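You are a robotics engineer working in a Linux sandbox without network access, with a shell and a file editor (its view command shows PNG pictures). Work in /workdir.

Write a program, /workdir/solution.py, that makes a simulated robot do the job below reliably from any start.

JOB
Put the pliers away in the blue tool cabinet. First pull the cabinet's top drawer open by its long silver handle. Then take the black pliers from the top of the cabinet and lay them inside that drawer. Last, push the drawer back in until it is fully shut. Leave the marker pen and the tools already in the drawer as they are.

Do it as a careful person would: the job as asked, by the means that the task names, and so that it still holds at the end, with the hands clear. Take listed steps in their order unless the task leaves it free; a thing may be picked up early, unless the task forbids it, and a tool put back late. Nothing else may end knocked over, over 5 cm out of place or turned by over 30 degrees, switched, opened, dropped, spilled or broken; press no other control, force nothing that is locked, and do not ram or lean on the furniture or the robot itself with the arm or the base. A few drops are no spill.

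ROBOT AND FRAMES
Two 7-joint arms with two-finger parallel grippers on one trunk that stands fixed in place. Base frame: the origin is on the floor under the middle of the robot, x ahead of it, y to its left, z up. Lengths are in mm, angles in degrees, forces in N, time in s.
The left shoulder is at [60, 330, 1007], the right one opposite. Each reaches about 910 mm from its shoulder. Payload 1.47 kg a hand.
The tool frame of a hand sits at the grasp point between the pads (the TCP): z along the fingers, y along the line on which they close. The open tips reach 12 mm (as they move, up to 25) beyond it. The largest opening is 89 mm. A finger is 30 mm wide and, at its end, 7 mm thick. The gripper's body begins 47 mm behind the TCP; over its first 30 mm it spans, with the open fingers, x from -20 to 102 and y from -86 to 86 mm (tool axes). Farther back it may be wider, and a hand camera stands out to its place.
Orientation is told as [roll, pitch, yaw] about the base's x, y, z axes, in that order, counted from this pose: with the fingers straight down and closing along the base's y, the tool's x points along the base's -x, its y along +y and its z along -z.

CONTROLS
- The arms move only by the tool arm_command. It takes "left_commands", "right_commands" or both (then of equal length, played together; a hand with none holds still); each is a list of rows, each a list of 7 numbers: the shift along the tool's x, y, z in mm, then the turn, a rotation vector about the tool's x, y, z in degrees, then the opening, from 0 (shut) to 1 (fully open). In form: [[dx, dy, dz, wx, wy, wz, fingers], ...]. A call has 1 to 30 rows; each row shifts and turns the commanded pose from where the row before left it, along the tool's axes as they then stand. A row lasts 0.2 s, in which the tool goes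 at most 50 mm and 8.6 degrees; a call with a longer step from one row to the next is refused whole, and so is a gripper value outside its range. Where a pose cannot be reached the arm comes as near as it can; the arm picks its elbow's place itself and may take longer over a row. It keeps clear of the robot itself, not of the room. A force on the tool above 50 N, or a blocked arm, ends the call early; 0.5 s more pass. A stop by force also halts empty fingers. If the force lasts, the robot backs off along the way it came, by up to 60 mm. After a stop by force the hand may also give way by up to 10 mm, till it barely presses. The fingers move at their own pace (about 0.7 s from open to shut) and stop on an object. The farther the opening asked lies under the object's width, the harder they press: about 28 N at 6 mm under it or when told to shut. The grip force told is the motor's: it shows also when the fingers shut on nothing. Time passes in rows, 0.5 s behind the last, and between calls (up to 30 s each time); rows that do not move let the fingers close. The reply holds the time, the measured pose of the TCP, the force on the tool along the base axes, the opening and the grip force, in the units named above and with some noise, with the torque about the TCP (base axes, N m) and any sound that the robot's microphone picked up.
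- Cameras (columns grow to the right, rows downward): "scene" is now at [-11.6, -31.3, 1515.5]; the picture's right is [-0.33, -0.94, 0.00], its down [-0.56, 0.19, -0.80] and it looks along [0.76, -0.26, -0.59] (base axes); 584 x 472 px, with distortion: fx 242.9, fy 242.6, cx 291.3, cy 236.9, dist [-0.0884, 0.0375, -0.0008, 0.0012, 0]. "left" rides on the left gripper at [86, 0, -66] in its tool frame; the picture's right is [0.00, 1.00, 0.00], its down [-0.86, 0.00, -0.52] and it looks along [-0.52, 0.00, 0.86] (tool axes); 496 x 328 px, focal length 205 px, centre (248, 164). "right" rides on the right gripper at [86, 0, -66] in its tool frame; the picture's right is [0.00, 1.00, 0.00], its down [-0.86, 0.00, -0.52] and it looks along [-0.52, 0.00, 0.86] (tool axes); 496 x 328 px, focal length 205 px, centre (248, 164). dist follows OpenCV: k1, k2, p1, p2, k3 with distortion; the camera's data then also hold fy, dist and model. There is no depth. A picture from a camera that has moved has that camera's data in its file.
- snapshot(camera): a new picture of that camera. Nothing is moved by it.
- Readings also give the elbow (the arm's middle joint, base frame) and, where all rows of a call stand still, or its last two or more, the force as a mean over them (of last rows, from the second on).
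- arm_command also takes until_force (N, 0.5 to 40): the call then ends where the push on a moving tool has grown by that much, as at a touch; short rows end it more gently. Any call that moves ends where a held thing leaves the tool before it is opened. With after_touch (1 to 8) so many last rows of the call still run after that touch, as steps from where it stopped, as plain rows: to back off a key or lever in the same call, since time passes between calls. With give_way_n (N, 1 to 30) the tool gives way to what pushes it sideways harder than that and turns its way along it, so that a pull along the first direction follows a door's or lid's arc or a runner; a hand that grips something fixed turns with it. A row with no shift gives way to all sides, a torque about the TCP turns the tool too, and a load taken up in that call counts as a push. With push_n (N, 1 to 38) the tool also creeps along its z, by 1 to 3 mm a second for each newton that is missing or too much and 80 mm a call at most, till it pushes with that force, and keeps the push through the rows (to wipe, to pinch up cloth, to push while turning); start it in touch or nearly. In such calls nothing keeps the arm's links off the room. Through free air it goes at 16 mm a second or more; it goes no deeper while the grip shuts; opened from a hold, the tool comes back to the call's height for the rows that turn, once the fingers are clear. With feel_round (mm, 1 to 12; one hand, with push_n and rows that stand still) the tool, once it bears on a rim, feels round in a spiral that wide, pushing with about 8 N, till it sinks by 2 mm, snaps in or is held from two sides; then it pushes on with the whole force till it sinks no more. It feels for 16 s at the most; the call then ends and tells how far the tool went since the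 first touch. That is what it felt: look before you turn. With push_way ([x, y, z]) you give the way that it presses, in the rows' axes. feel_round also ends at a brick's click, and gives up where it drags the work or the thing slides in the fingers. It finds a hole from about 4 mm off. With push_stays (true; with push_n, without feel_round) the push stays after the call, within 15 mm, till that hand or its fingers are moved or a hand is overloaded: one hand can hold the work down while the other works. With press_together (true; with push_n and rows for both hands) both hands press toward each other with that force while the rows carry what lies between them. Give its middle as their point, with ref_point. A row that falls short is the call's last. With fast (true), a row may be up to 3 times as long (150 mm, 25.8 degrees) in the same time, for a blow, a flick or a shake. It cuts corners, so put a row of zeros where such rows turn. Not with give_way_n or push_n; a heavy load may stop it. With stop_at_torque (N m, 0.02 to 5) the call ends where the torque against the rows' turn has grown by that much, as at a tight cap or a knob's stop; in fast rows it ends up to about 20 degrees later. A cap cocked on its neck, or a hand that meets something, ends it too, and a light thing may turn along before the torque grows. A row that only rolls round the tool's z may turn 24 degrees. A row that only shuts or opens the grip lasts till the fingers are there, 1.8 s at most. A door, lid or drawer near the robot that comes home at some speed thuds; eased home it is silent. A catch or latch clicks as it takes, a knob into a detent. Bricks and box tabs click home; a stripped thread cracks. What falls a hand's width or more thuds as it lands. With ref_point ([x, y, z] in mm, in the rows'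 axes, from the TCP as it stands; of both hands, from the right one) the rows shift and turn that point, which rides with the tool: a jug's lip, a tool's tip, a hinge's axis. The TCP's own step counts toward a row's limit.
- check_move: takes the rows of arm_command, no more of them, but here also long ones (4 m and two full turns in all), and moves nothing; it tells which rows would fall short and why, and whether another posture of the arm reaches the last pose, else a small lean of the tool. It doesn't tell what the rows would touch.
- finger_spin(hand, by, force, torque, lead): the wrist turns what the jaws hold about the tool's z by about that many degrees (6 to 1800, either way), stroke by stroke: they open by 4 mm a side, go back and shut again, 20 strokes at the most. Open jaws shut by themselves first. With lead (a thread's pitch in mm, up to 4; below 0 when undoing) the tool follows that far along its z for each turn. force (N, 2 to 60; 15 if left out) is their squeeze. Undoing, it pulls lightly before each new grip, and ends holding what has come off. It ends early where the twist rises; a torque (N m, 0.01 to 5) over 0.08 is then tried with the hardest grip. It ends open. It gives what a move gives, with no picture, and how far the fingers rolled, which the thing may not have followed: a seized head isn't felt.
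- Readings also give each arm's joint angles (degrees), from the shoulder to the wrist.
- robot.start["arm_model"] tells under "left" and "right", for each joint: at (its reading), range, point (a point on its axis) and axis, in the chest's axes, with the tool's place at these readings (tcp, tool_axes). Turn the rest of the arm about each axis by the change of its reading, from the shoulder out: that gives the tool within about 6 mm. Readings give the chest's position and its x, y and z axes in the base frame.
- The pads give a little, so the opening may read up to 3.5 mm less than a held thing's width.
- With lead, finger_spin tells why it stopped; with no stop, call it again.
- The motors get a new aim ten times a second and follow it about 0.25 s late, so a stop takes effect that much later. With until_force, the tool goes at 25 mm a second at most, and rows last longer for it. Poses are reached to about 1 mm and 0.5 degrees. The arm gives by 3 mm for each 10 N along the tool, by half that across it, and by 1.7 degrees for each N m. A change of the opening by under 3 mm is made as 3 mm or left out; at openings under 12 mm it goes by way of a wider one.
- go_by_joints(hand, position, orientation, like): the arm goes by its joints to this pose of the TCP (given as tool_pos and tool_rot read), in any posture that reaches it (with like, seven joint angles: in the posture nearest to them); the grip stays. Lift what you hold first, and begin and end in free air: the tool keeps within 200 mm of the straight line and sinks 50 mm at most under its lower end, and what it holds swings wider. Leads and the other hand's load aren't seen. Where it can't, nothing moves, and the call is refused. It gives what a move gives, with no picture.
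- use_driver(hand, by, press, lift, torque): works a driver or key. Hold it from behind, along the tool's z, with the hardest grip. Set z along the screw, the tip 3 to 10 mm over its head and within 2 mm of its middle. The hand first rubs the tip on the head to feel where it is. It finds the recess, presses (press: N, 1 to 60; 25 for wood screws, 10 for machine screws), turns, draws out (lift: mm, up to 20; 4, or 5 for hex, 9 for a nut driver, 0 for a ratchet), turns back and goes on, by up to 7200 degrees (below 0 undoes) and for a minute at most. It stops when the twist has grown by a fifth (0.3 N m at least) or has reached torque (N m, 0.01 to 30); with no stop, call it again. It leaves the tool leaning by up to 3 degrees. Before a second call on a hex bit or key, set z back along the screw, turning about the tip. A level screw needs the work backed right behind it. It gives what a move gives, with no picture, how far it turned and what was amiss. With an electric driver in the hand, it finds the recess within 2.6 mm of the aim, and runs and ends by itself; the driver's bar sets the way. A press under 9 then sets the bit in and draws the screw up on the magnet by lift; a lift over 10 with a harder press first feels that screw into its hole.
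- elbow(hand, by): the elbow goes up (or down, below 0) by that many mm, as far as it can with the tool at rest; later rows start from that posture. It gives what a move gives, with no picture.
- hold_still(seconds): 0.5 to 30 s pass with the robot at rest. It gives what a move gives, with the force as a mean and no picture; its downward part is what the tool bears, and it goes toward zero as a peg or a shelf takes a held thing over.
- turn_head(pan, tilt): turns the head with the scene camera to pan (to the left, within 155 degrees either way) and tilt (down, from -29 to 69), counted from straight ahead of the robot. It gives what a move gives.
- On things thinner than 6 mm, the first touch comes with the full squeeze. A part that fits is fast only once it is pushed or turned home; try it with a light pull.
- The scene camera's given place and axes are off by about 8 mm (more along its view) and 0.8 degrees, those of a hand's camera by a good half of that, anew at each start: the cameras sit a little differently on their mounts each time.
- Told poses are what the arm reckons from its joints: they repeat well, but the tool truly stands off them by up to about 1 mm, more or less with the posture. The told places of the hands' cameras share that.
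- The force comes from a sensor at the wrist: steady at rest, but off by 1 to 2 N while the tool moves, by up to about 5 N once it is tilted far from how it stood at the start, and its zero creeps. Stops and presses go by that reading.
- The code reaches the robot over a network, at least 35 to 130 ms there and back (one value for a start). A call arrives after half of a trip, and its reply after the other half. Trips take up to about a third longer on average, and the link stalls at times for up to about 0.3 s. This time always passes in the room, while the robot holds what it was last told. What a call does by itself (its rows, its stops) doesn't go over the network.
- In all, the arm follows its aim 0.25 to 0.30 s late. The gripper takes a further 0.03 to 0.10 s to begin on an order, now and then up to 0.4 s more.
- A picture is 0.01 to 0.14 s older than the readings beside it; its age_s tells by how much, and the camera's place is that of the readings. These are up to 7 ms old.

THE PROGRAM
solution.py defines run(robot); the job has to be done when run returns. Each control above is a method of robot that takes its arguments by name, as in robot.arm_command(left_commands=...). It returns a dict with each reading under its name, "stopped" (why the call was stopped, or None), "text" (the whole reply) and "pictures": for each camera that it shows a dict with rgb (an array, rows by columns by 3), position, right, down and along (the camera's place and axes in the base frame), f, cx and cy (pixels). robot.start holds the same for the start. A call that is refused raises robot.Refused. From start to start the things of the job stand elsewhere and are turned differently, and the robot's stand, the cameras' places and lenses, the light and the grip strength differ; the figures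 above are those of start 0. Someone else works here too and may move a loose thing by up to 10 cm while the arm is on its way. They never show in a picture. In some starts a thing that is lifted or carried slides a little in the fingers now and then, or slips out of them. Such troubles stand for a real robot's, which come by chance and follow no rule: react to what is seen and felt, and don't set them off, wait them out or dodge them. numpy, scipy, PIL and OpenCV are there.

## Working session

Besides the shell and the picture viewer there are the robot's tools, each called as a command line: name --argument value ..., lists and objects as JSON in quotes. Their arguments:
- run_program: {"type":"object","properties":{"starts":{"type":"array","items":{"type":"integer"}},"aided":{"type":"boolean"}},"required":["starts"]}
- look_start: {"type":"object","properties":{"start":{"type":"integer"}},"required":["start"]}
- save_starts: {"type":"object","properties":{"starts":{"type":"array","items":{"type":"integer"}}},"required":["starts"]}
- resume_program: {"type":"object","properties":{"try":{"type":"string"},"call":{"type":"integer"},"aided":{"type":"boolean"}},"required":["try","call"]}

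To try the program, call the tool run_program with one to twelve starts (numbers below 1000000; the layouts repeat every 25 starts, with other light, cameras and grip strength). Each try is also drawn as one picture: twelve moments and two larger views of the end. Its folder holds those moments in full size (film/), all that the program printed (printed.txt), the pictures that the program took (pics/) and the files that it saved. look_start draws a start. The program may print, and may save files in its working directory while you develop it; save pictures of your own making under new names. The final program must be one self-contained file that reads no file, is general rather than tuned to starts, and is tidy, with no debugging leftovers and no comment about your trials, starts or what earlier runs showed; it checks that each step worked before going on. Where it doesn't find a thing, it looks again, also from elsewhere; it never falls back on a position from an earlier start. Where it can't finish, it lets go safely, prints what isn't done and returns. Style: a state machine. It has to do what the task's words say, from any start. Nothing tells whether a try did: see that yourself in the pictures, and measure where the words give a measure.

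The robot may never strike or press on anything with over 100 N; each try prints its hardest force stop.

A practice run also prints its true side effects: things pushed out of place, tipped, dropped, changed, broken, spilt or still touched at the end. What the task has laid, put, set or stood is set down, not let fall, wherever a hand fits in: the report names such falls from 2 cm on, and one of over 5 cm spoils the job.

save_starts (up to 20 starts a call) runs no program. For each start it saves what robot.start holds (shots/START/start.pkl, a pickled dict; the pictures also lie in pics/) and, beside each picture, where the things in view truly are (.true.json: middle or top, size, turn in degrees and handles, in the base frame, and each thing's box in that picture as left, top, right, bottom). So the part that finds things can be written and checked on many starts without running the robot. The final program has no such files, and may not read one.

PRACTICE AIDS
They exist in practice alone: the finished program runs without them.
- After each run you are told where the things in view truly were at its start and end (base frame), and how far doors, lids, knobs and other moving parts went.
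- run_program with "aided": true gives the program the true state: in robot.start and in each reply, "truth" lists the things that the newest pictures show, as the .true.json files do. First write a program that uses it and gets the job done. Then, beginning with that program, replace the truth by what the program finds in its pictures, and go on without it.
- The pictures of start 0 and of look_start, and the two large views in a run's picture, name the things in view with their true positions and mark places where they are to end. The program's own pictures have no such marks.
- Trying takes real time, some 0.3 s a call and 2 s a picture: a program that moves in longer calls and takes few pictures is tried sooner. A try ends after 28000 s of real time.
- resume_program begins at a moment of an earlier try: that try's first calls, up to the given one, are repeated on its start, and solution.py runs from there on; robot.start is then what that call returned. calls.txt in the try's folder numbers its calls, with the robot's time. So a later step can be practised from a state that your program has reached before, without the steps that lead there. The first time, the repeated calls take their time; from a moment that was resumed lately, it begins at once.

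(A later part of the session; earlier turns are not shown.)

```bash
cd /workdir/dev && cat p4_vis.py
```

```text
# ------------------------------------------------------------------ seeing


class View:
    """A picture rid of its colour cast, with its camera and a mask of the pixels that the robot does not hide."""

    def __init__(self, body, camera, picture):
        self.camera, self.position = camera, np.array(picture["position"], float)
        self.axes = np.array([picture["right"], picture["down"], picture["along"]], float)
        self.focal = np.array([picture["f"], picture.get("fy", picture["f"])])
        self.centre = np.array([picture["cx"], picture["cy"]])
        self.dist = np.array(picture.get("dist", np.zeros(5)), float)
        rgb = np.asarray(picture["rgb"], np.float32)
        self.rgb = rgb / np.median((rgb + 1) / (rgb.mean(-1, keepdims=True) + 1), axis=(0, 1))
        self.clear = np.ones(self.rgb.shape[:2], np.uint8)
        for hand in HANDS:
            if hand == camera:
                self.hide_fingers(body.position(hand), body.rotation(hand), body.width(hand))
            else:
                self.hide_arm(body.arms[hand], body.joints(hand))

    def project(self, points):
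        """Pixels of base-frame points; those behind the camera fall outside the picture."""
        local = (points - self.position) @ self.axes.T
        x, y = np.clip(np.moveaxis(local[..., :2], -1, 0) / np.maximum(local[..., 2], 1), -4, 4)
        k1, k2, p1, p2, k3 = self.dist
        r = np.minimum(x * x + y * y, 4)
        gain = 1 + r * (k1 + r * (k2 + r * k3))
        bent = np.stack([x * gain + 2 * p1 * x * y + p2 * (r + 2 * x * x),
                         y * gain + 2 * p2 * x * y + p1 * (r + 2 * y * y)], -1)
        return np.where(local[..., 2:] > 1, bent * self.focal + self.centre, -1000).astype(np.float32)

    def hide(self, corners):
        corners = corners[(corners - self.position) @ self.axes[2] > 5]
        if len(corners) > 2:
            cv2.fillConvexPoly(self.clear, cv2.convexHull(self.project(corners).astype(np.int32)), 0)

    def hide_arm(self, arm, q):
        shell = 1.1 * unit([d for d in product((-1, 0, 1), repeat=3) if any(d)])
        for centre, radius in zip(arm.balls(q)[0], arm.radius):
            self.hide(centre + radius * shell)

    def hide_fingers(self, pos, rot, opening):
        for side, (thick, front) in product((-1, 1), ((15, tip_reach(opening) + 4), (36, -22))):
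            across = side * (opening / 2 - 5), side * (opening / 2 + thick)
            self.hide(np.array(list(product((-21, 21), across, (-75, front)))) @ rot.T + pos)

    def sample(self, points):
        """The colours at a grid of base-frame points, and which of them are in sight."""
        pixels = self.project(points)
        colour = cv2.remap(self.rgb, pixels, None, cv2.INTER_LINEAR, borderMode=cv2.BORDER_REPLICATE)
        return colour, cv2.remap(self.clear, pixels, None, cv2.INTER_NEAREST) > 0


def level_grid(low, high, z, cell):
    x, y = np.meshgrid(np.arange(low[0], high[0] + cell / 2, cell), np.arange(low[1], high[1] + cell / 2, cell))
    return np.stack([x, y, np.full(x.shape, float(z))], -1)


def blueness(colour):
    return colour[..., 2] - colour[..., 0]


def slide(image, kernel):
    """The sum of an image under a kernel, at every place."""
    return cv2.filter2D(image, -1, kernel, borderType=cv2.BORDER_CONSTANT)


def guess_cabinet(views):
    """The pose at which a dark rectangle in a blue rim suits the pictures best."""
    cell = 8.0
    grid = level_grid((-200, -1400), (1600, 1400), RIM_Z, cell)
    rise_x, rise_y, mat = np.zeros((3,) + grid.shape[:2], np.float32)
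    for view in views:
        colour, seen = view.sample(grid)
        white = np.percentile(view.rgb.mean(-1), 90)
        blue = np.clip((blueness(colour) / (colour.mean(-1) + 0.05 * white) - 0.06) / 0.12, 0, 1)
        dark = np.clip((0.45 - colour.mean(-1) / white) / 0.15, 0, 1) * (1 - blue)
        weight = ndimage.maximum_filter(dark, 5) * ndimage.minimum_filter(seen, 3)
        for rise, axis in ((rise_x, 1), (rise_y, 0)):
            rise += weight * blue * (np.roll(dark, 2, axis) - np.roll(dark, -2, axis))
        mat += seen * (dark - 0.7)
    half, middle = (MAT.high - MAT.low) / 2, (MAT.high + MAT.low) / 2
    patch = level_grid((-432, -432), (432, 432), 0, cell)
    guesses = []
    for yaw in range(0, 180, 2):
        axes = turn(UP, yaw)
        local = (patch @ axes)[..., :2]
        out = np.abs(local) - half
        normal = (np.sign(local) * np.exp(-((out - 4) / 14) ** 2) * (out[..., ::-1] < 0)) @ axes[:2, :2].T
        score = slide(rise_x, normal[..., 0]) + slide(rise_y, normal[..., 1]) + slide(mat, 0.1 * (out.max(-1) < 0))
        best = np.unravel_index(score.argmax(), score.shape)
        guesses.append((score[best], yaw, grid[best]))
    _, yaw, centre = max(guesses, key=lambda guess: guess[0])
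    frames = [Frame(*(centre[:2] - turn(UP, y)[:2, :2] @ middle), y) for y in (yaw, yaw - 180)]
    # The cabinet backs on to a wall, so the robot stands on the drawers' side of its middle.
    return max(frames, key=lambda frame: frame.to_local(np.zeros(3))[1])


def rim_line(view, cabinet, axis, side):
    """Where one side of the mat meets the rim: its shift, its turn and the length seen, or None."""
    across = np.arange(-30.0, 31.0)
    along = np.arange(MAT.low[1 - axis] + 25, MAT.high[1 - axis] - 25, 2.0)
    along = along[:len(along) // 10 * 10]
    points = np.full((len(along), len(across), 3), RIM_Z)
    points[..., axis] = (MAT.high if side > 0 else MAT.low)[axis] + side * across
    points[..., 1 - axis] = along[:, None]
    colour, seen = view.sample(cabinet.to_base(points))
    colour, seen = colour.reshape(-1, 10, len(across), 3).mean(1), seen.reshape(len(along) // 10, -1).all(1)
    rise = ndimage.gaussian_filter1d(blueness(colour), 2.0, axis=1, order=1)
    good = seen & (rise.max(1) > 0.5) & (np.abs(across[rise.argmax(1)]) < 27)
    at = along.reshape(-1, 10).mean(1)[good] - along.mean()
    shift = side * across[rise.argmax(1)][good]
    if len(at) < 6:
        return None
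    slope, offset = stats.siegelslopes(shift, at)
    near = np.abs(shift - slope * at - offset) < 2.5
    if near.sum() < 6:
        return None
    slope, offset = np.polyfit(at[near], shift[near], 1)
    return offset, np.degrees(slope) * (1 if axis else -1), at[near].std() * np.sqrt(12)


def robust_mean(values, weights, scale):
    mean = np.median(values)
    for _ in range(5):
        mean = np.average(values, weights=weights / (1 + ((values - mean) / scale) ** 2))
    return mean


def fit_cabinet(views, cabinet, sides):
    """Refines the cabinet's pose on its rim; None unless that many sides of it show, with a corner among them."""
    middle = np.append((MAT.high + MAT.low) / 2, 0)
    for _ in range(3):
        lines = []
        for view, axis, side in product(views, (0, 1), (-1, 1)):
            line = rim_line(view, cabinet, axis, side)
            if line and abs(line[1]) < 5:
                eye = cabinet.to_local(view.position)
                slant = abs((MAT.high if side > 0 else MAT.low)[axis] - eye[axis]) / max(eye[2] - RIM_Z, 1)
                lines.append((axis, side, *line, (0.4 if view.camera == "scene" else 1.0) / (1 + slant ** 2)))
        if len({line[:2] for line in lines}) < sides or len({line[0] for line in lines}) < 2:
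            return None
        axis, _, offset, twist, length, trust = np.array(lines).T
        weight = trust * np.minimum(length, 400) ** 2
        shift = [robust_mean(offset[axis == k], weight[axis == k], 8.0) for k in (0, 1)]
        yaw = cabinet.yaw + robust_mean(twist, weight, 0.8)
        cabinet = Frame(*(cabinet.to_base(middle + (*shift, 0)) - turn(UP, yaw) @ middle)[:2], yaw)
    return cabinet


def measure_drawer(view, cabinet, about):
    """How far the top drawer stands out, from the blue top edge of its front; None if that does not show."""
    grid = level_grid((-270, max(about - 170, 0)), (270, about + 10), DRAWER_TOP_Z, 2.0)
    colour, seen = view.sample(cabinet.to_base(grid))
    blue = np.array([np.median(row[ok]) if ok.sum() > 40 else 0.0 for row, ok in zip(blueness(colour), seen)])
    ridge = -ndimage.gaussian_filter1d(blue, 4.0, order=2, mode="nearest") * 16
    return grid[ridge.argmax(), 0, 1] + (HANDLE_DEPTH + FRONT_DEPTH) / 2 if ridge.max() > 4 else None


class Pliers(Frame):
    """Pliers that lie level in the cabinet frame, x toward their jaws, the halves spread by some degrees."""

    PIVOT = 45.0
    MIDDLE = 10.0  # height of their outline above what they lie on
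    STATIONS = np.array([-87.0, -62.0, -40.0, -15.0, 14.0, 35.0, 62.0, 87.0])
    HALF_WIDTHS = (27.0, 27.0, 27.0, 25.5, 21.5, 12.0, 13.0, 6.0)

    def __init__(self, x, y, yaw, spread=0.0):
        super().__init__(x, y, yaw)
        self.spread = min(abs(spread), 32.0)

    def half_width(self, along):
        gape = np.abs(along - self.PIVOT) * np.tan(np.radians(self.spread / 2))
        return np.interp(along, self.STATIONS, self.HALF_WIDTHS) + gape

    def outline(self):
        return self.to_base([(x, side * self.half_width(x), 5) for x in self.STATIONS for side in (-1, 0, 1)])

    def parts(self, points):
        """Signed distances of points from the steel and from the grips."""
        local = self.to_local(points)
        x, y = local[..., 0] - self.PIVOT, np.abs(local[..., 1])
        cos, sin = np.cos(np.radians(self.spread / 2)), np.sign(x) * np.sin(np.radians(self.spread / 2))
        x, y = self.PIVOT + cos * x + sin * y, cos * y - sin * x
        spine = np.interp(x, (-87, -40, -10, 14, 34), (20.5, 20, 18, 14, 7))
        grips = np.maximum(np.abs(y - spine) - 6.8, np.abs(x + 36.5) - 50.5)
        neck = np.maximum(np.abs(y - spine) - 5.2, np.abs(x - 24) - 10)
        head = np.max([y - np.interp(x, (31, 52, 66, 87), (11, 11.5, 13, 6)), -y - 1.5, np.abs(x - 59) - 28], axis=0)
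        return np.minimum(neck, head), grips

    def look(self, points):
        """Their log brightness on a dark ground at these points, and where it counts."""
        steel, grips = self.parts(points)
        outside = np.minimum(steel, grips)
        x, y, _ = np.moveaxis(self.to_local(points), -1, 0)
        look = -0.3 * np.exp(-np.maximum(outside, 0) / 10) - 0.3 * np.exp(-((x - 10) / 40) ** 2 - (y / 12) ** 2)
        for part, level in ((grips, 0.15), (steel, 0.8)):
            cover = np.clip(0.5 - part / 3, 0, 1)
            look = look * (1 - cover) + level * cover
        # Bare ground in front of the jaws tells them from the end of a spanner.
        counts = np.clip((13 - np.minimum(outside, np.hypot(x - 105, y))) / 2, 0, 1)
        return look.astype(np.float32), counts.astype(np.float32)


def likeness(total, seen, shade, look, counts):
    """Correlation of a picture with a pattern where it is seen, and the share of the pattern that is seen.

    total sums an image under a kernel.
    """
    area = np.maximum(total(seen, counts), 1)
    shade_sum, look_sum = total(shade, counts), total(seen, counts * look)
    both = total(shade, counts * look) - shade_sum * look_sum / area
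    shade_spread = np.maximum(total(shade * shade, counts) - shade_sum ** 2 / area, 0) + 0.005 * area
    look_spread = np.maximum(total(seen, counts * look ** 2) - look_sum ** 2 / area, 1)
    whole = (counts * look ** 2).sum() - (counts * look).sum() ** 2 / counts.sum()
    return both / np.sqrt(shade_spread * look_spread), look_spread / whole


def hidden(points, eye, boxes):
    """Which points have a box between them and the eye."""
    toward = np.where(np.abs(eye - points) < 1e-6, 1e-6, eye - points)
    blocked = np.zeros(points.shape[:-1], bool)
    for box in boxes:
        ends = np.array([(corner - points) / toward for corner in np.array(box)])
        blocked |= np.maximum(ends.min(0).max(-1), 0) < np.minimum(ends.max(0).min(-1), 1)
    return blocked


class Surface:
    """The cabinet's top or the drawer's floor, with a map of the things on it."""

    CELL = 2.0
    OVERHANG = 70.0  # how far a thing may jut out over the front edge
    THING_HEIGHT = 24.0

    def __init__(self, tray, screens, unseen_is_free):
        self.tray, self.z, self.screens = tray, tray.z, screens
        self.grid = level_grid(tray.low, tray.high + (0, self.OVERHANG), tray.z + Pliers.MIDDLE, self.CELL)
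        self.covered = np.zeros(self.grid.shape[:2], bool)
        self.distance = None
        self.note(where=True, covered=not unseen_is_free)

    def note(self, where, covered):
        self.covered = np.where(where & (self.grid[..., 1] < self.tray.high[1]), covered, self.covered)
        distance = ndimage.distance_transform_edt(~self.covered) * self.CELL
        self.distance = distance if self.covered.any() else np.full(distance.shape, 1e3)

    def cells(self, points):
        return np.moveaxis((points[..., :2] - self.tray.low) / self.CELL, -1, 0)[::-1]

    def gap(self, points):
        """The least level gap of each set of points (u, a, height above the surface) to the things and the wall."""
        flat, height = points[..., :2], points[..., 2]
        things = ndimage.map_coordinates(self.distance, self.cells(points), order=0, mode="nearest")
        wall = np.minimum(flat - self.tray.low, self.tray.high - flat).min(-1)
        return np.minimum(np.where(height < self.THING_HEIGHT, things, np.inf),
                          np.where(height < self.tray.wall, wall, np.inf)).min(-1)


class TopView:
    """A picture of a surface, redrawn as seen from straight above."""

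    def __init__(self, view, cabinet, surface):
        self.surface = surface
        colour, self.seen = view.sample(cabinet.to_base(surface.grid))
        self.seen &= ~hidden(surface.grid, cabinet.to_local(view.position), surface.screens)
        self.shade = self.even_out(np.log(colour.max(-1) + 8))

    def even_out(self, shade):
        """Takes off the surface's own brightness, which changes slowly but for the stripe of its front edge."""
        nearest = ndimage.distance_transform_edt(~self.seen, return_distances=False, return_indices=True)
        rough = ndimage.median_filter(shade[tuple(nearest)][::4, ::4], 15)
        shade = shade - cv2.resize(ndimage.gaussian_filter(rough, 1.5), shade.shape[::-1])
        edge = self.surface.grid[:, 0, 1] > self.surface.tray.high[1] - 14
        for row in np.flatnonzero(edge & (self.seen.sum(1) > 60)):
            shade[row] -= np.median(shade[row, self.seen[row]])
        return (np.clip(shade, -0.7, 0.8) * self.seen).astype(np.float32)

    def note_things(self, pliers=None):
        """Enters what shows in the surface's map, leaving out specks of paint and the given pliers."""
        surface = self.surface
        known = self.seen & (np.minimum(*pliers.parts(surface.grid)) > 8 if pliers else True)
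        marked = known & (self.shade > 0.4) & (surface.grid[..., 1] < surface.tray.high[1] - 10)
        labels, _ = ndimage.label(ndimage.binary_closing(marked, iterations=2) | marked)
        sizes = [np.array(labels[box].shape) * surface.CELL for box in ndimage.find_objects(labels)]
        surface.note(known, np.array([False] + [size.max() >= 24 and size.min() >= 8 for size in sizes])[labels])

    def match(self, guess):
        """Fits the pliers' pattern from a guess on; gives its likeness, the share that is seen, and the pose."""
        patch = level_grid((-100, -76), (118, 76), 0, Surface.CELL)
        images = (self.seen.astype(np.float32), self.shade)

        def compare(pose):
            cells = self.surface.cells(Frame(*pose[:3]).to_base(patch))
            warped = [ndimage.map_coordinates(image, cells, order=1) for image in images]
            return likeness(np.vdot, *warped, *Pliers(0, 0, 0, pose[3]).look(patch))

        def misfit(pose):
            like, share = compare(pose)
            return -like * np.sqrt(share)

        start = np.array([*guess.origin[:2], guess.yaw, guess.spread])
        options = {"initial_simplex": start + 3 * np.eye(5, 4, -1), "xatol": 0.2, "fatol": 2e-3}
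        pose = optimize.minimize(misfit, start, method="Nelder-Mead", options=options).x
        return (*compare(pose), Pliers(*pose))

    def find_pliers(self):
        """The likeness (up to 1) and the pose of what looks most like the whole pliers."""
        small = [cv2.GaussianBlur(image, (3, 3), 0)[::2, ::2] for image in (self.seen.astype(np.float32), self.shade)]
        patch = level_grid((-120, -120), (120, 120), 0, 2 * Surface.CELL)
        guesses = []
        for yaw, spread in product(range(0, 360, 6), (0, 11, 22)):
            like, share = likeness(slide, *small, *Pliers(0, 0, yaw, spread).look(patch))
            score = like * np.sqrt(share)
            best = np.unravel_index(score.argmax(), score.shape)
            guesses.append((score[best], *self.surface.grid[::2, ::2][best][:2], yaw, spread))
        fits = [self.match(Pliers(*guess[1:])) for guess in sorted(guesses)[-6:]]
        return max(((like * np.sqrt(share), pliers) for like, share, pliers in fits), key=lambda fit: fit[0])
```

```bash
cd /workdir/dev && sed -n 1,330p p5_task.py
```

```text
# ------------------------------------------------------------------ ways to do each move

HAND_CAMERA = np.array([86.0, 0.0, -66.0])
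HAND_SIGHT = (-0.34, 0.0, 0.94)  # a line of sight, in the tool frame, well clear of the fingers
TIP_GAP = 0.3  # between the finger tips and what the pliers lie on
LIFT = 38.0  # takes the pliers over the rim and over what lies beside them
PINCHES = ((-25, 0.0), (-48, 0.6), (-3, 1.0), (-68, 2.0), (54, 3.0))  # places along the pliers, each with its cost

# The tool's pose in the pliers' frame, the width that it holds and the opening with which it comes.
Grasp = namedtuple("Grasp", "place rot width opening")
# Where the fingers meet the pliers, their shift, about where the pliers end, and how high the tips may ride.
Nudge = namedtuple("Nudge", "contact push after tip_heights hooked")


def rest_strokes(arm, bearings):
    """Poses close by the arm's own shoulder, rather to the outside."""
    shoulder, strokes = arm.point[0], []
    for bearing, yaw in product(bearings, range(0, 360, 60)):
        place = shoulder + turn(UP, np.sign(shoulder[1]) * bearing) @ (250, 0, 200)
        strokes.append(Stroke([place], turn(UP, yaw) @ FINGERS_DOWN, -bearing / 30))
    return strokes


def view_strokes(target, distance, used):
    """Poses from which a hand's camera looks down on the target, away from the places used before."""
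    strokes = []
    for scale, lean, bearing, roll in product((1.0, 0.82), (8, 28, 45), range(0, 360, 45), range(0, 360, 90)):
        out = turn(UP, bearing)[:, 0]
        along = turn(np.cross(out, UP), lean) @ -UP
        rot = turn(along, roll) @ tool_axes(along, out) @ tool_axes(HAND_SIGHT, (1, 0, 0)).T
        eye = target - scale * distance * along
        cost = lean / 10 + 5 * (1 - scale) + sum(4.0 for place in used if np.linalg.norm(eye - place) < 90)
        strokes.append(Stroke([eye - rot @ HAND_CAMERA], rot, cost))
    return strokes


def handle_strokes(cabinet, tips, liked_u):
    """Level strokes at the handle, the fingers closing up and down, that take their tips through these a."""
    strokes = []
    for u, side, (yaw, pitch) in product(range(-240, 121, 40), (-1, 1), ((0, 0), (-18, 0), (18, 0), (0, 12))):
        rot = turn(UP, yaw) @ turn(cabinet.u, pitch) @ tool_axes(-cabinet.a, side * cabinet.u)
        back = lead(rot, 20, -cabinet.a)
        places = cabinet.to_base([(u, a + back, HANDLE_Z) for a in tips])
        strokes.append(Stroke(places, rot, abs(u - liked_u) / 150 + abs(yaw) / 7 + pitch / 3))
    return strokes


def tool_pose(cabinet, pliers, z, grasp):
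    """The tool's pose in the base frame when it holds pliers that lie at height z."""
    return cabinet.to_base(pliers.to_base(grasp.place) + z * UP), cabinet.axes @ pliers.axes @ grasp.rot


def pinch_rotation(side, tilt, roll=0):
    """The tool's rotation in the pliers' frame: closing across them and leaning along them."""
    return turn((1, 0, 0), roll) @ turn(UP, side) @ turn((0, 1, 0), tilt) @ FINGERS_DOWN


def is_firm(grasp):
    """Whether the fingers bear on the grips with their whole width, and not just with a corner."""
    return grasp.rot[2, 2] < -0.95 and -55 < grasp.place[0] < -12


def sweep(grasp):
    """The fingers, open and half shut, in the pliers' frame."""
    openings = (grasp.opening, (grasp.opening + grasp.width) / 2)
    return np.vstack([finger_points(opening) for opening in openings]) @ grasp.rot.T + grasp.place


def fit_grasp(pliers, surface, along, rot):
    """The cost and the grasp, if one fits, for a pinch across the pliers, opened as wide as suits the room."""
    stretch = along + np.array([-12.0, 0.0, 12.0])
    width, span = 2 * Pliers(0, 0, 0).half_width(stretch).max(), 2 * pliers.half_width(stretch).max()
    low_side = -15 * np.clip(rot[2, 0] / 0.4, -1, 1)
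    tip = rot @ (low_side, 0, tip_reach(width))
    place = np.array([along - tip[0], -tip[1], TIP_GAP + lead(rot, width, -UP)])
    options = []
    for opening in {min(span + spare, FULL_OPENING) for spare in (26, 14)}:
        grasp = Grasp(place, rot, width, opening)
        gap = surface.gap(pliers.to_base(np.vstack([sweep(grasp) + step * (UP - rot[:, 2]) for step in (0, 8)])))
        if gap >= 2 and opening >= span + 8:
            options.append((max(0, 10 - gap) / 3 + (span + 26 - opening) / 12, grasp))
    return min(options, key=lambda option: option[0], default=(np.inf, None))


def grasp_strokes(cabinet, pliers, surface, rolls=(0, -3, 3)):
    """Strokes that come down on the pliers and lift them. The hand leans along them, so both tips get low."""
    strokes = []
    for (along, cost), side, tilt, roll in product(PINCHES, (0, 180), range(-24, 57, 8), rolls):
        tightness, grasp = fit_grasp(pliers, surface, along, pinch_rotation(side, tilt, roll))
        if grasp is None:
            continue
        cost += tightness + (tilt / 35) ** 2 + abs(roll) / 2 + (0.0 if is_firm(grasp) else 2.0)
        pos, tool = tool_pose(cabinet, pliers, surface.z, grasp)
        for hover, low in ((45, 0.0), (28, 0.6)):
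            strokes.append(Stroke([pos + hover * (UP - tool[:, 2]), pos, pos + LIFT * UP], tool, cost + low, grasp))
    return strokes


def nudges(pliers):
    """Ways to slide the pliers: by a push on one side, or with the finger tips hooked in between the grips."""
    for along, side, length in product((60, 0, -60), (-1, 1), (40, 70)):
        share = length / (1 + (along / 45) ** 2)
        yaw = -side * np.degrees(np.arctan(share * along / 45 ** 2))
        after = Pliers(*pliers.to_base((0, -side * share, 0))[:2], pliers.yaw + yaw)
        contact = pliers.to_base((along, side * pliers.half_width(along), 0))
        tip_heights = (2.0, MAT.wall + 0.5) if along < Pliers.PIVOT else (2.0,)  # the grips stand above the rim
        yield Nudge(contact, -side * length * pliers.a, after, tip_heights, hooked=False)
    for bearing in range(-105, 106, 35):
        push = 70 * turn(UP, bearing) @ pliers.u
        after = Pliers(*(pliers.origin + 0.55 * push)[:2], pliers.yaw - 10 * np.sin(np.radians(bearing)), spread=25)
        yield Nudge(pliers.to_base((-15, 0, 0)), push, after, (7.0,), hooked=True)


def nudge_strokes(cabinet, surface, nudge):
    """Strokes that set the shut fingers down for a nudge and draw them along."""
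    strokes, way = [], unit(nudge.push)
    tilts = (32, 42, 52, 60) if nudge.hooked else (-20, 0, 20, 32, 42, 52)
    for bearing, tilt in product(range(0, 360, 30), tilts):
        rot = turn(UP, bearing) @ turn((0, 1, 0), tilt) @ FINGERS_DOWN
        for tip_height in nudge.tip_heights:
            height = tip_height + lead(rot, 0, -UP)
            fingers = finger_points(0) @ rot.T + height * UP
            low = fingers[fingers[:, 2] < (tip_height + 1 if nudge.hooked else 16)]
            middle = low.mean(0) * (1, 1, 0)
            touch = nudge.contact - middle - (0 if nudge.hooked else ((low - middle) @ way).max()) * way
            start, end = touch - (0 if nudge.hooked else 12) * way, touch + nudge.push
            if surface.gap(np.vstack([fingers + place for place in np.linspace(start, end, 6)])) > 6:
                places = np.array([start + 45 * UP, start, end, end + 45 * UP]) + (surface.z + height) * UP
                cost = (tilt / 35) ** 2 + tip_height / 3
                strokes.append(Stroke(cabinet.to_base(places), cabinet.axes @ rot, cost, nudge))
                break
    return strokes


def carry_strokes(cabinet, pliers, z, grasp, surface, spots):
    """Strokes that carry the pliers, held at height z, level to the free ones of these spots and down."""
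    pos, rot = tool_pose(cabinet, pliers, z, grasp)
    outline = np.vstack([Pliers(0, 0, 0).outline(), sweep(grasp._replace(opening=grasp.width + 16))])
    spots, strokes = spots.reshape(-1, 3), []
    for yaw in range(-160, 161, 20) if z > RIM_Z else (-20, 0, 20):
        gaps = surface.gap(outline @ turn(UP, pliers.yaw + yaw).T + spots[:, None])
        for spot, gap in zip(spots[gaps > 14], gaps[gaps > 14]):
            laid = Pliers(*spot[:2], pliers.yaw + yaw)
            end, tool = tool_pose(cabinet, laid, surface.z, grasp)
            places = [pos, end + (z - surface.z) * UP, end]
            strokes.append(Stroke(places, [rot, tool, tool], max(0, 45 - gap) / 10, laid))
    return sorted(strokes, key=by_cost)[:700]


def lay_strokes(cabinet, pliers, z, grasp, floor):
    spots = level_grid(floor.tray.low + 40, floor.tray.high - 40, 0, 25.0)
    return carry_strokes(cabinet, pliers, z, grasp, floor, spots)


def regrip_strokes(cabinet, pliers, z, grasp, top):
    """Strokes that set the pliers down on the front half of the mat and go on to an upright pose above them."""
    spots = level_grid((MAT.low[0] + 80, MAT.high[1] - 165), MAT.high - 75, 0, 45.0)
    strokes, side = [], 0 if grasp.rot[1, 1] > 0 else 180
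    for stroke, tilt in product(carry_strokes(cabinet, pliers, z, grasp, top, spots), (0, 16)):
        upright = grasp._replace(place=np.array([PINCHES[0][0], 0, 25]), rot=pinch_rotation(side, tilt))
        pos, tool = tool_pose(cabinet, stroke.detail, top.z, upright)
        places = stroke.places + [pos + 35 * (UP - tool[:, 2])]
        strokes.append(Stroke(places, stroke.rots + [tool], stroke.cost + tilt / 16, stroke.detail))
    return strokes


# ------------------------------------------------------------------ the job


class State(Enum):
    LOCATE = "find the cabinet"
    OPEN = "pull the drawer open"
    INSPECT = "look into the drawer"
    FIND = "find the pliers"
    NUDGE = "slide the pliers to where they can be taken"
    PICK = "take the pliers"
    REGRIP = "set the pliers down for a firmer grip"
    LAY = "lay the pliers in the drawer"
    CHECK = "see that the pliers lie in the drawer"
    SHUT = "push the drawer shut"
    FINISH = "take the hands away"
    DONE = "done"


class Job:
    """The state machine. Each state's method gives the next state or raises Trouble."""

    MOST_VISITS = {State.FIND: 20, State.PICK: 20, State.REGRIP: 10, State.LAY: 10, State.CHECK: 6, State.NUDGE: 6}
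    SURE, LIKELY, FAINT = 0.72, 0.58, 0.3  # likeness that counts: anywhere, where expected, and between the fingers
    AWKWARD = 11.0  # cost of a grasp above which the pliers are first slid to a better place

    def __init__(self, robot):
        self.body = Body(robot)
        self.random = np.random.default_rng(0)
        self.views = [View(self.body, camera, picture) for camera, picture in robot.start["pictures"].items()]
        self.rests = {hand: self.body.joints(hand) for hand in HANDS}
        self.hand = None  # the arm at work; the other one rests
        self.cabinet = None
        self.out = 0.0  # how far the drawer stands out
        self.felt_u = None  # where along it the shut handle was touched
        self.top, self.floor = Surface(MAT, (FITTINGS_CABINET,), unseen_is_free=True), None
        self.pliers, self.under = None, self.top  # where the pliers were last, and the surface under them
        self.grasp = None  # set while they are held
        self.regrips_left = 3  # times that they may yet be set down on the top for a firmer grip
        self.retakes_left = 4  # times that they may yet be taken up again after a fall in the drawer
        self.opened = self.laid = self.shut = False
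        self.visits = Counter()

    def run(self):
        steps = {State.LOCATE: self.locate, State.OPEN: self.open_drawer, State.INSPECT: self.inspect,
                 State.FIND: self.find, State.NUDGE: self.nudge, State.PICK: self.pick, State.REGRIP: self.regrip,
                 State.LAY: self.lay, State.CHECK: self.check, State.SHUT: self.shut_drawer, State.FINISH: self.finish}
        state = State.LOCATE
        while state is not State.DONE:
            self.visits[state] += 1
            if self.visits[state] > self.MOST_VISITS.get(state, 4):
                print(f"Could not {state.value}.")
                state = State.DONE if state is State.FINISH else State.FINISH
                continue
            try:
                state = steps[state]()
            except (Trouble, self.body.robot.Refused) as trouble:
                print(f"Trying to {state.value}: {trouble}.")
                state = self.after_trouble(state)
        done = ((State.OPEN, self.opened), (State.LAY, self.laid), (State.SHUT, self.shut))
        undone = [step.value for step, is_done in done if not is_done]
        print("Not done: " + "; ".join(undone) + "." if undone else "The pliers are in the drawer and it is shut.")

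    def after_trouble(self, state):
        if state not in (State.NUDGE, State.PICK, State.REGRIP, State.LAY, State.CHECK):
            return state
        if not self.holds():
            return State.FIND
        return State.REGRIP if self.needs_regrip() else State.LAY

    # ---- moving

    def planner(self, hand, other_rests=False, out=None):
        """A planner for one arm; out is how far the drawer will stand out, if not as now."""
        body, other = self.body, OTHER_HAND[hand]
        posture = self.rests[other] if other_rests else body.joints(other)
        room = (self.cabinet, obstacles(self.out if out is None else out)) if self.cabinet else (Frame(0, 0, 0), ())
        return Planner(body.arms[hand], body.joints(hand), body.arms[other], posture, *room, self.random)

    def plans(self, strokes, out=None):
        """The plans of both arms for these strokes, the best first."""
        plans = []
        for hand, arm in self.body.arms.items():
            near = [s for s in strokes if np.linalg.norm(s.places - arm.point[0], axis=1).max() < Arm.REACH]
            plans += self.planner(hand, other_rests=True, out=out).rank(near)
        return sorted(plans, key=lambda plan: plan.cost + 0.5 * (plan.hand != self.hand))

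    def travel(self, hand, goal):
        """Brings an arm through free air to a posture; False if it does not get there."""
        for _ in range(3):
            route = self.planner(hand).route(goal)
            if route is None:
                return False
            if self.body.follow(hand, route):
                return True
        return False

    def rest(self, hand):
        if np.abs(self.body.joints(hand) - self.rests[hand]).max() > 20 and not self.travel(hand, self.rests[hand]):
            self.choose_rests()
            raise Trouble(f"the {hand} arm found no way to its rest")

    def choose_rests(self):
        for hand, arm in self.body.arms.items():
            plans = self.planner(hand).rank(rest_strokes(arm, (-15, 0, 20, 40, 60) if self.cabinet else (0,)))
            if plans:
                self.rests[hand] = plans[0].path[0]

    def begin(self, plans):
        """Goes to the beginning of the best plan that there is a way to, and gives that plan's stroke."""
        for plan in plans[:4]:
            self.rest(OTHER_HAND[plan.hand])
            self.hand = plan.hand
            if self.travel(plan.hand, plan.path[0]):
                return plan.stroke
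        raise Trouble("no arm gets there")

    def hand_view(self):
        self.body.grip(self.hand, FULL_OPENING)
        return self.body.view(self.hand)

    def look(self, target, distance, used):
        """A hand's picture of a point of the cabinet frame, from a place that is then added to the used ones."""
        self.begin(self.plans(view_strokes(self.cabinet.to_base(target), distance, used)))
        view = self.hand_view()
        used.append(view.position)
        return view

    def tool(self):
        """The place of the working hand in the cabinet frame."""
        return self.cabinet.to_local(self.body.position(self.hand))

    # ---- the cabinet and its drawer

    def locate(self):
        self.cabinet = fit_cabinet(self.views, guess_cabinet(self.views), sides=3)
        if self.cabinet is None:
            self.look_around()
            self.cabinet = fit_cabinet(self.views, guess_cabinet(self.views), sides=2)
        if self.cabinet is None:
            raise Trouble("its top does not show")
        self.choose_rests()
        view = self.look((-40, -220, MAT.z), 390, [view.position for view in self.views])
        self.views.append(view)
        cabinet = fit_cabinet(self.views, self.cabinet, sides=3)
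        if cabinet is None or fit_cabinet([view], cabinet, sides=2) is None:
            raise Trouble("its rim does not show from close by")
        self.cabinet = cabinet
        self.sight(view, [self.top])
        return State.OPEN

    def look_around(self):
        """Takes the arms out of the way and adds pictures, each time farther to the sides."""
        self.choose_rests()
        for hand in HANDS:
            self.rest(hand)
        self.views += [self.body.view(hand) for hand in HANDS]
        for side in (-1, 1):
            self.body.turn_head(side * 22 * self.visits[State.LOCATE], 40)
            self.views.append(self.body.view("scene"))

    def tips_a(self):
        """How far the finger tips stand in front of where the shut handle is."""
```

```bash
cd /workdir/dev && sed -n 331,800p p5_task.py
```

```text
        return self.tool()[1] - lead(self.body.rotation(self.hand), self.body.width(self.hand), -self.cabinet.a)

    def feel_handle(self, about, within):
        """Touches the handle's face with the shut fingers and gives its a."""
        body, hand, out = self.body, self.hand, self.cabinet.a
        body.grip(hand, 0)
        touched = (body.shift(hand, (about + within - self.tips_a()) * out, until_force=4)
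                   or body.shift(hand, -2 * within * out, speed=12, until_force=4))
        face = self.tips_a()
        if not touched or abs(face - about) > within + 2:
            body.shift(hand, (2 * within + 20) * out)
            raise Trouble("the handle is not felt where it was seen")
        body.shift(hand, 12 * out)
        return face

    def clear_of_drawer(self, hand, postures, out):
        return self.planner(hand, other_rests=True, out=out).room(postures, tips=False).min() > 0

    def pull_plans(self):
        """Plans to pull the drawer out, the farther the better, but not close to the arms' feet."""
        feet = self.cabinet.to_local([arm.point[0] - 90 * UP for arm in self.body.arms.values()])
        widest = next((out for out in range(310, 200, -10) if box_distance(feet, drawer_walls(out)).min() > 115), 200)
        plans = []
        for goal in (widest, widest - 35, widest - 70):
            strokes = handle_strokes(self.cabinet, (self.out + 45, self.out - 26, goal - 26, goal + 45), liked_u=0)
            strokes = [stroke._replace(cost=stroke.cost + (widest - goal) / 14, detail=goal) for stroke in strokes]
            plans += [plan for plan in self.plans(strokes) if self.clear_of_drawer(plan.hand, plan.path[-3:], goal)]
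        return sorted(plans, key=by_cost)

    def open_drawer(self):
        stroke = self.begin(self.pull_plans())
        body, hand = self.body, self.hand
        body.line(hand, stroke.places[0], stroke.rots)
        if self.felt_u is None:
            face = self.feel_handle(0, 18)
            self.cabinet = Frame(*self.cabinet.to_base((0, face, 0))[:2], self.cabinet.yaw)
            self.felt_u = self.tool()[0]
        try:
            self.pull(stroke.rots, goal=stroke.detail)
        finally:
            body.grip(hand, 55)
            body.shift(hand, 70 * self.cabinet.a)
        return State.INSPECT

    def pull(self, rot, goal):
        """Takes the handle and draws the drawer out, step by step while the fingers keep their hold."""
        body, hand, out = self.body, self.hand, self.cabinet.a
        body.grip(hand, 55)
        depth = HANDLE_DEPTH - 4 - lead(rot, 22, -out)  # of the TCP behind the handle's face
        body.line(hand, self.cabinet.to_base((self.tool()[0], self.out - depth, HANDLE_Z)), rot, until_force=6)
        if not 17 < body.grip(hand, 0) < 33:
            raise Trouble("the fingers did not shut on the handle")
        if body.shift(hand, 30 * out, speed=20) or body.width(hand) < 15:
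            raise Trouble("it did not come")
        step = (goal - depth - self.tool()[1]) / 3
        for _ in range(3):
            if body.shift(hand, step * out, speed=60, give_way_n=6) or body.width(hand) < 15:
                break
        self.out = self.tool()[1] + depth

    def inspect(self):
        used, measured = [], None
        for u in (-60, -180, 80):
            view = self.look((u, self.out / 2 - 30, FLOOR_Z), 420, used)
            if measured is None:
                measured = measure_drawer(view, self.cabinet, self.out)
                if measured is None:
                    continue
                if abs(measured - self.out) > 14:
                    self.out = max(0.0, measured)
                if self.out < 180:
                    return State.OPEN
                self.floor = Surface(drawer_floor(self.out), (CABINET, *drawer_walls(self.out)), unseen_is_free=False)
            TopView(view, self.cabinet, self.floor).note_things()
            if self.floor.covered.mean() < 0.15:
                break
        if measured is None and self.out < 180:
            self.out = 0.0
            return State.OPEN
        if measured is None:
            raise Trouble("its front does not show")
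        self.opened = True
        return State.FIND

    def shut_drawer(self):
        body, out = self.body, self.cabinet.a
        plans = self.plans(handle_strokes(self.cabinet, (self.out + 50, 0, 50), self.felt_u), out=0.0)
        stroke = self.begin([plan for plan in plans if self.clear_of_drawer(plan.hand, plan.path[:2], self.out)])
        hand, last_push = self.hand, 22 if self.visits[State.SHUT] == 1 else 40
        body.grip(hand, 0)
        body.line(hand, stroke.places[0], stroke.rots)
        if not body.line(hand, stroke.places[1] + 12 * out, stroke.rots, until_force=40):
            body.shift(hand, -(self.tips_a() + 16) * out, speed=10, until_force=last_push)
        self.out = max(0.0, self.tips_a())
        body.shift(hand, 20 * out, speed=40)
        if self.out < 4:
            self.out = max(0.0, self.feel_handle(0, 10))
        body.shift(hand, 40 * out)
        if self.out > 2 + 0.01 * abs(self.tool()[0] - self.felt_u):
            raise Trouble(f"it still stands out by {self.out:.0f} mm")
        self.shut = True
        return State.FINISH

    # ---- the pliers

    def sight(self, view, surfaces, expected=None):
        """Looks for the pliers on some surfaces; if they show, notes them and what lies round them."""
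        tops = [TopView(view, self.cabinet, surface) for surface in surfaces]
        score, pliers, top = max(((*top.find_pliers(), top) for top in tops), key=lambda found: found[0])
        if score < (self.LIKELY if expected and pliers.near(expected, 22, 12) else self.SURE):
            return False
        top.note_things(pliers)
        self.pliers, self.under = pliers, top.surface
        return True

    def still_there(self):
        """Takes a new picture and gives whether the pliers lie about as before; if they don't show, that is trouble."""
        before = self.pliers
        if not self.sight(self.hand_view(), [self.under], before):
            raise Trouble("they no longer show where they were")
        return self.pliers.near(before, 22, 12) and self.pliers.spread < before.spread + 4

    def find(self):
        self.laid, used = False, []
        middle = (self.floor.tray.low[1] + self.floor.tray.high[1]) / 2
        looks = [(self.pliers.origin + self.under.z * UP, 300)] if self.pliers else []
        looks += [((0, -230, MAT.z), 380), ((-60, middle, FLOOR_Z), 380)]
        looks += [((u, a, MAT.z), 260) for u, a in ((-170, -170), (170, -170), (150, -350), (-150, -350))]
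        looks += [((u, middle, FLOOR_Z), 300) for u in (-170, 150)]
        for target, distance in 2 * looks:
            with suppress(Trouble):
                if self.sight(self.look(target, distance, used), [self.top, self.floor]):
                    return State.PICK
        print("The pliers show neither on the cabinet nor in the drawer.")
        return State.FINISH

    def hardship(self, pliers):
        """The cost of taking the pliers from a place on the top; out of reach, it grows with their distance."""
        plans = self.plans(grasp_strokes(self.cabinet, pliers, self.top, rolls=(0,)))
        shoulders = self.cabinet.to_local([arm.point[0] for arm in self.body.arms.values()])
        return plans[0].cost if plans else np.linalg.norm((shoulders - pliers.origin)[:, :2], axis=1).min() / 10

    def nudge_plans(self):
        """Plans to slide the pliers to where they are easier to take, the best first."""
        pliers, top, plans, now = self.pliers, self.top, [], self.hardship(self.pliers)
        for nudge in nudges(pliers):
            gaps = top.gap(np.linspace(pliers.outline(), nudge.after.outline(), 5))
            if gaps[1:].min() < min(gaps[0] - 6, 12):
                continue
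            for plan in self.plans(nudge_strokes(self.cabinet, top, nudge))[:1]:
                then = self.hardship(nudge.after)
                if then < now - 1:
                    plans.append(plan._replace(cost=0.4 * plan.cost + then))
        return sorted(plans, key=by_cost)

    def nudge(self):
        plans, planned = self.nudge_plans(), self.pliers
        if not plans:
            return State.FIND
        stroke = self.begin(plans)
        body, hand, (above, start, end, _) = self.body, self.hand, stroke.places
        if self.sight(self.hand_view(), [self.top], planned) and not self.pliers.near(planned, 22, 12):
            return State.PICK
        correction = self.cabinet.axes @ (self.pliers.origin - planned.origin)
        body.grip(hand, 0)
        body.line(hand, above + correction, stroke.rots)
        body.line(hand, start + correction, speed=15, until_force=3)
        if body.position(hand)[2] < start[2] + 8:
            body.shift(hand, end - start, until_force=12)
            body.shift(hand, 5 * (unit(start - end) + UP))
        body.shift(hand, (above[2] - body.position(hand)[2]) * UP)
        return State.FIND

    def lay_plans(self, hand, posture, pliers, z, grasp):
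        strokes = lay_strokes(self.cabinet, pliers, z, grasp, self.floor)
        return self.planner(hand, other_rests=True).rank(strokes, begin=posture)

    def pick_plans(self):
        """Plans to take the pliers such that they can then be laid in the drawer, the best first."""
        plans, tried = [], []
        for plan in self.plans(grasp_strokes(self.cabinet, self.pliers, self.under)):
            if any(plan.hand == other.hand and np.abs(plan.path[-1] - other.path[-1]).max() < 15 for other in tried):
                continue
            tried.append(plan)
            lays = self.lay_plans(plan.hand, plan.path[-1], self.pliers, self.under.z + LIFT, plan.stroke.detail)
            if lays:
                plans.append(plan._replace(cost=plan.cost + lays[0].cost))
            if len(plans) == 4 or len(tried) == 16 or (lays and lays[0].cost < 1.5):
                break
        return sorted(plans, key=by_cost)

    def pick(self):
        """Takes the pliers from the cabinet's top, or from where they fell in the drawer to lay them properly."""
        self.retakes_left -= self.under is self.floor
        plans = self.pick_plans() if self.retakes_left >= 0 else []
        if self.under is self.top and (not plans or plans[0].cost > self.AWKWARD and self.visits[State.NUDGE] < 2):
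            return State.NUDGE
        if not plans:
            print("The pliers cannot be taken up again; they stay where they fell in the drawer.")
            return State.CHECK
        stroke = self.begin(plans)
        if not self.still_there():
            return State.PICK
        body, hand, grasp = self.body, self.hand, stroke.detail
        pos, rot = tool_pose(self.cabinet, self.pliers, self.under.z, grasp)
        hover = pos + stroke.places[0] - stroke.places[1]
        body.grip(hand, grasp.opening)
        body.line(hand, hover, rot)
        try:
            self.straddle(pos, rot, grasp)
            self.pinch(grasp)
        except Trouble:
            body.line(hand, hover, speed=60)
            raise
        body.shift(hand, LIFT * UP, speed=50)
        if not self.holds():
            raise Trouble("they slipped out as they were lifted")
        return State.REGRIP if self.needs_regrip() else State.LAY

    def straddle(self, pos, rot, grasp):
        """Feels for the ground on both sides of the pliers, and rises by what the tips will sink as they shut."""
        body, hand, z = self.body, self.hand, self.under.z
        open_lead = lead(rot, grasp.opening, -UP)
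        touched = (body.line(hand, np.append(pos[:2], z + open_lead + 5), rot, until_force=5)
                   or body.shift(hand, -12 * UP, speed=8, until_force=3))
        at = body.position(hand)
        if not touched or at[2] - open_lead > z + 4.5 or np.linalg.norm((at - pos)[:2]) > 8:
            raise Trouble("the fingers did not get down beside them")
        lowest = max(lead(rot, opening, -UP) for opening in np.linspace(grasp.width, grasp.opening, 5))
        body.shift(hand, (lowest - open_lead + TIP_GAP) * UP, speed=30)

    def pinch(self, grasp):
        """Shuts the fingers, if a last picture shows the pliers between them."""
        body, hand = self.body, self.hand
        like, share, pliers = TopView(body.view(hand), self.cabinet, self.under).match(self.pliers)
        if share > 0.25 and not (like > self.FAINT and pliers.near(self.pliers, 12, 5)):
            raise Trouble("they do not lie between the fingers")
        body.grip(hand, grasp.width + 5)
        width = body.grip(hand, 0)
        if abs(width - grasp.width) > 6:
            body.grip(hand, width + 8)
            raise Trouble("the fingers did not shut on them")
        height = body.position(hand)[2] - self.under.z
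        self.grasp = grasp._replace(place=np.append(grasp.place[:2], height), width=width)

    def held_pliers(self):
        """The pose of the held pliers, and the height of their underside."""
        rot = self.cabinet.axes.T @ self.body.rotation(self.hand) @ self.grasp.rot.T
        place = self.tool() - rot @ self.grasp.place
        return Pliers(*place[:2], np.degrees(np.arctan2(rot[1, 0], rot[0, 0]))), self.tool()[2] - self.grasp.place[2]

    def holds(self):
        """Whether the pliers are in the working hand; if they have left it, notes where that was."""
        if self.grasp and self.body.width(self.hand) < self.grasp.width - 4:
            self.body.settle()
            if self.body.width(self.hand) < 6:
                self.pliers, _ = self.held_pliers()
                self.under = self.floor if self.pliers.origin[1] > self.floor.tray.low[1] else self.top
                self.grasp = None
        return self.grasp is not None

    def needs_regrip(self):
        """Whether the pliers are still over the mat, and are poorly held or have slid in the fingers."""
        poor = not is_firm(self.grasp) or self.body.width(self.hand) < self.grasp.width - 0.7
        return poor and self.regrips_left > 0 and self.held_pliers()[0].origin[1] < MAT.high[1] - 20

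    def regrip(self):
        strokes = regrip_strokes(self.cabinet, *self.held_pliers(), self.grasp, self.top)
        plans = self.planner(self.hand).rank(strokes, begin=self.body.joints(self.hand))
        if not plans:
            self.regrips_left = 0
            return State.LAY
        self.carry(plans[0], self.top)
        self.regrips_left -= 1
        return State.FIND

    def lay(self):
        plans = self.lay_plans(self.hand, self.body.joints(self.hand), *self.held_pliers(), self.grasp)
        if not plans:
            raise Trouble("no free spot is within reach")
        self.carry(plans[0], self.floor)
        return State.CHECK

    def carry(self, plan, surface):
        """Brings the held pliers over their spot, sets them down and takes the hand up again."""
        body, hand = self.body, self.hand
        (_, above, goal, *_), rots, _, spot = plan.stroke
        level = plan.path[:np.argmax(body.arms[hand].pose(plan.path)[0][:, 2] < above[2] - 3)]
        for posture in level[:0:-4][::-1]:
            if surface is self.floor and self.needs_regrip():
                raise Trouble("they have slid in the fingers")
            arrived = body.follow(hand, [posture])
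            if not self.holds():
                raise Trouble("they slipped out on the way")
            if not arrived:
                raise Trouble("the arm did not get there")
        try:
            if not self.lower(goal, rots[2]):
                surface.note(np.linalg.norm((surface.grid - spot.origin)[..., :2], axis=-1) < 8, covered=True)
                raise Trouble("something is in the way there")
            self.release()
        finally:
            body.shift(hand, (above[2] - body.position(hand)[2]) * UP)
        self.pliers, self.under = spot, surface

    def lower(self, goal, rot):
        """Lowers the pliers, ever more gently, till they bear; False if that is too far above the goal."""
        body, hand = self.body, self.hand
        for height, options in ((LIFT, {"speed": 80}), (9, {"until_force": 8}), (-8, {"speed": 10, "until_force": 6})):
            if body.position(hand)[2] > goal[2] + height + 3:
                stopped = body.line(hand, goal + height * UP, rot, **options)
                if not self.holds():
                    raise Trouble("they slipped out on the way down")
                if stopped:
                    break
        return body.position(hand)[2] < goal[2] + 16

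    def release(self):
        """Opens the fingers a little and lifts them off the pliers."""
        self.body.grip(self.hand, self.body.width(self.hand) + 16)
        self.grasp = None
        self.body.shift(self.hand, 22 * UP, speed=40)

    def check(self):
        expected, used = self.pliers, []
        self.laid = self.sight(self.hand_view(), [self.floor], expected) or any(
            self.sight(self.look(expected.origin + FLOOR_Z * UP, 300, used), [self.floor], expected) for _ in range(2))
        if not self.laid:
            raise Trouble("they do not show there")
        return State.SHUT

    def finish(self):
        """Sets down what is still held and takes both arms to their rests."""
        if self.holds():
            height = self.body.position(self.hand)[2]
            self.body.shift(self.hand, (FLOOR_Z - 5 - self.held_pliers()[1]) * UP, until_force=5)
            self.release()
            self.body.shift(self.hand, (height + 22 - self.body.position(self.hand)[2]) * UP)
        for hand in sorted(HANDS, key=lambda hand: hand != self.hand):
            self.rest(hand)
        return State.DONE


def run(robot):
    Job(robot).run()
```

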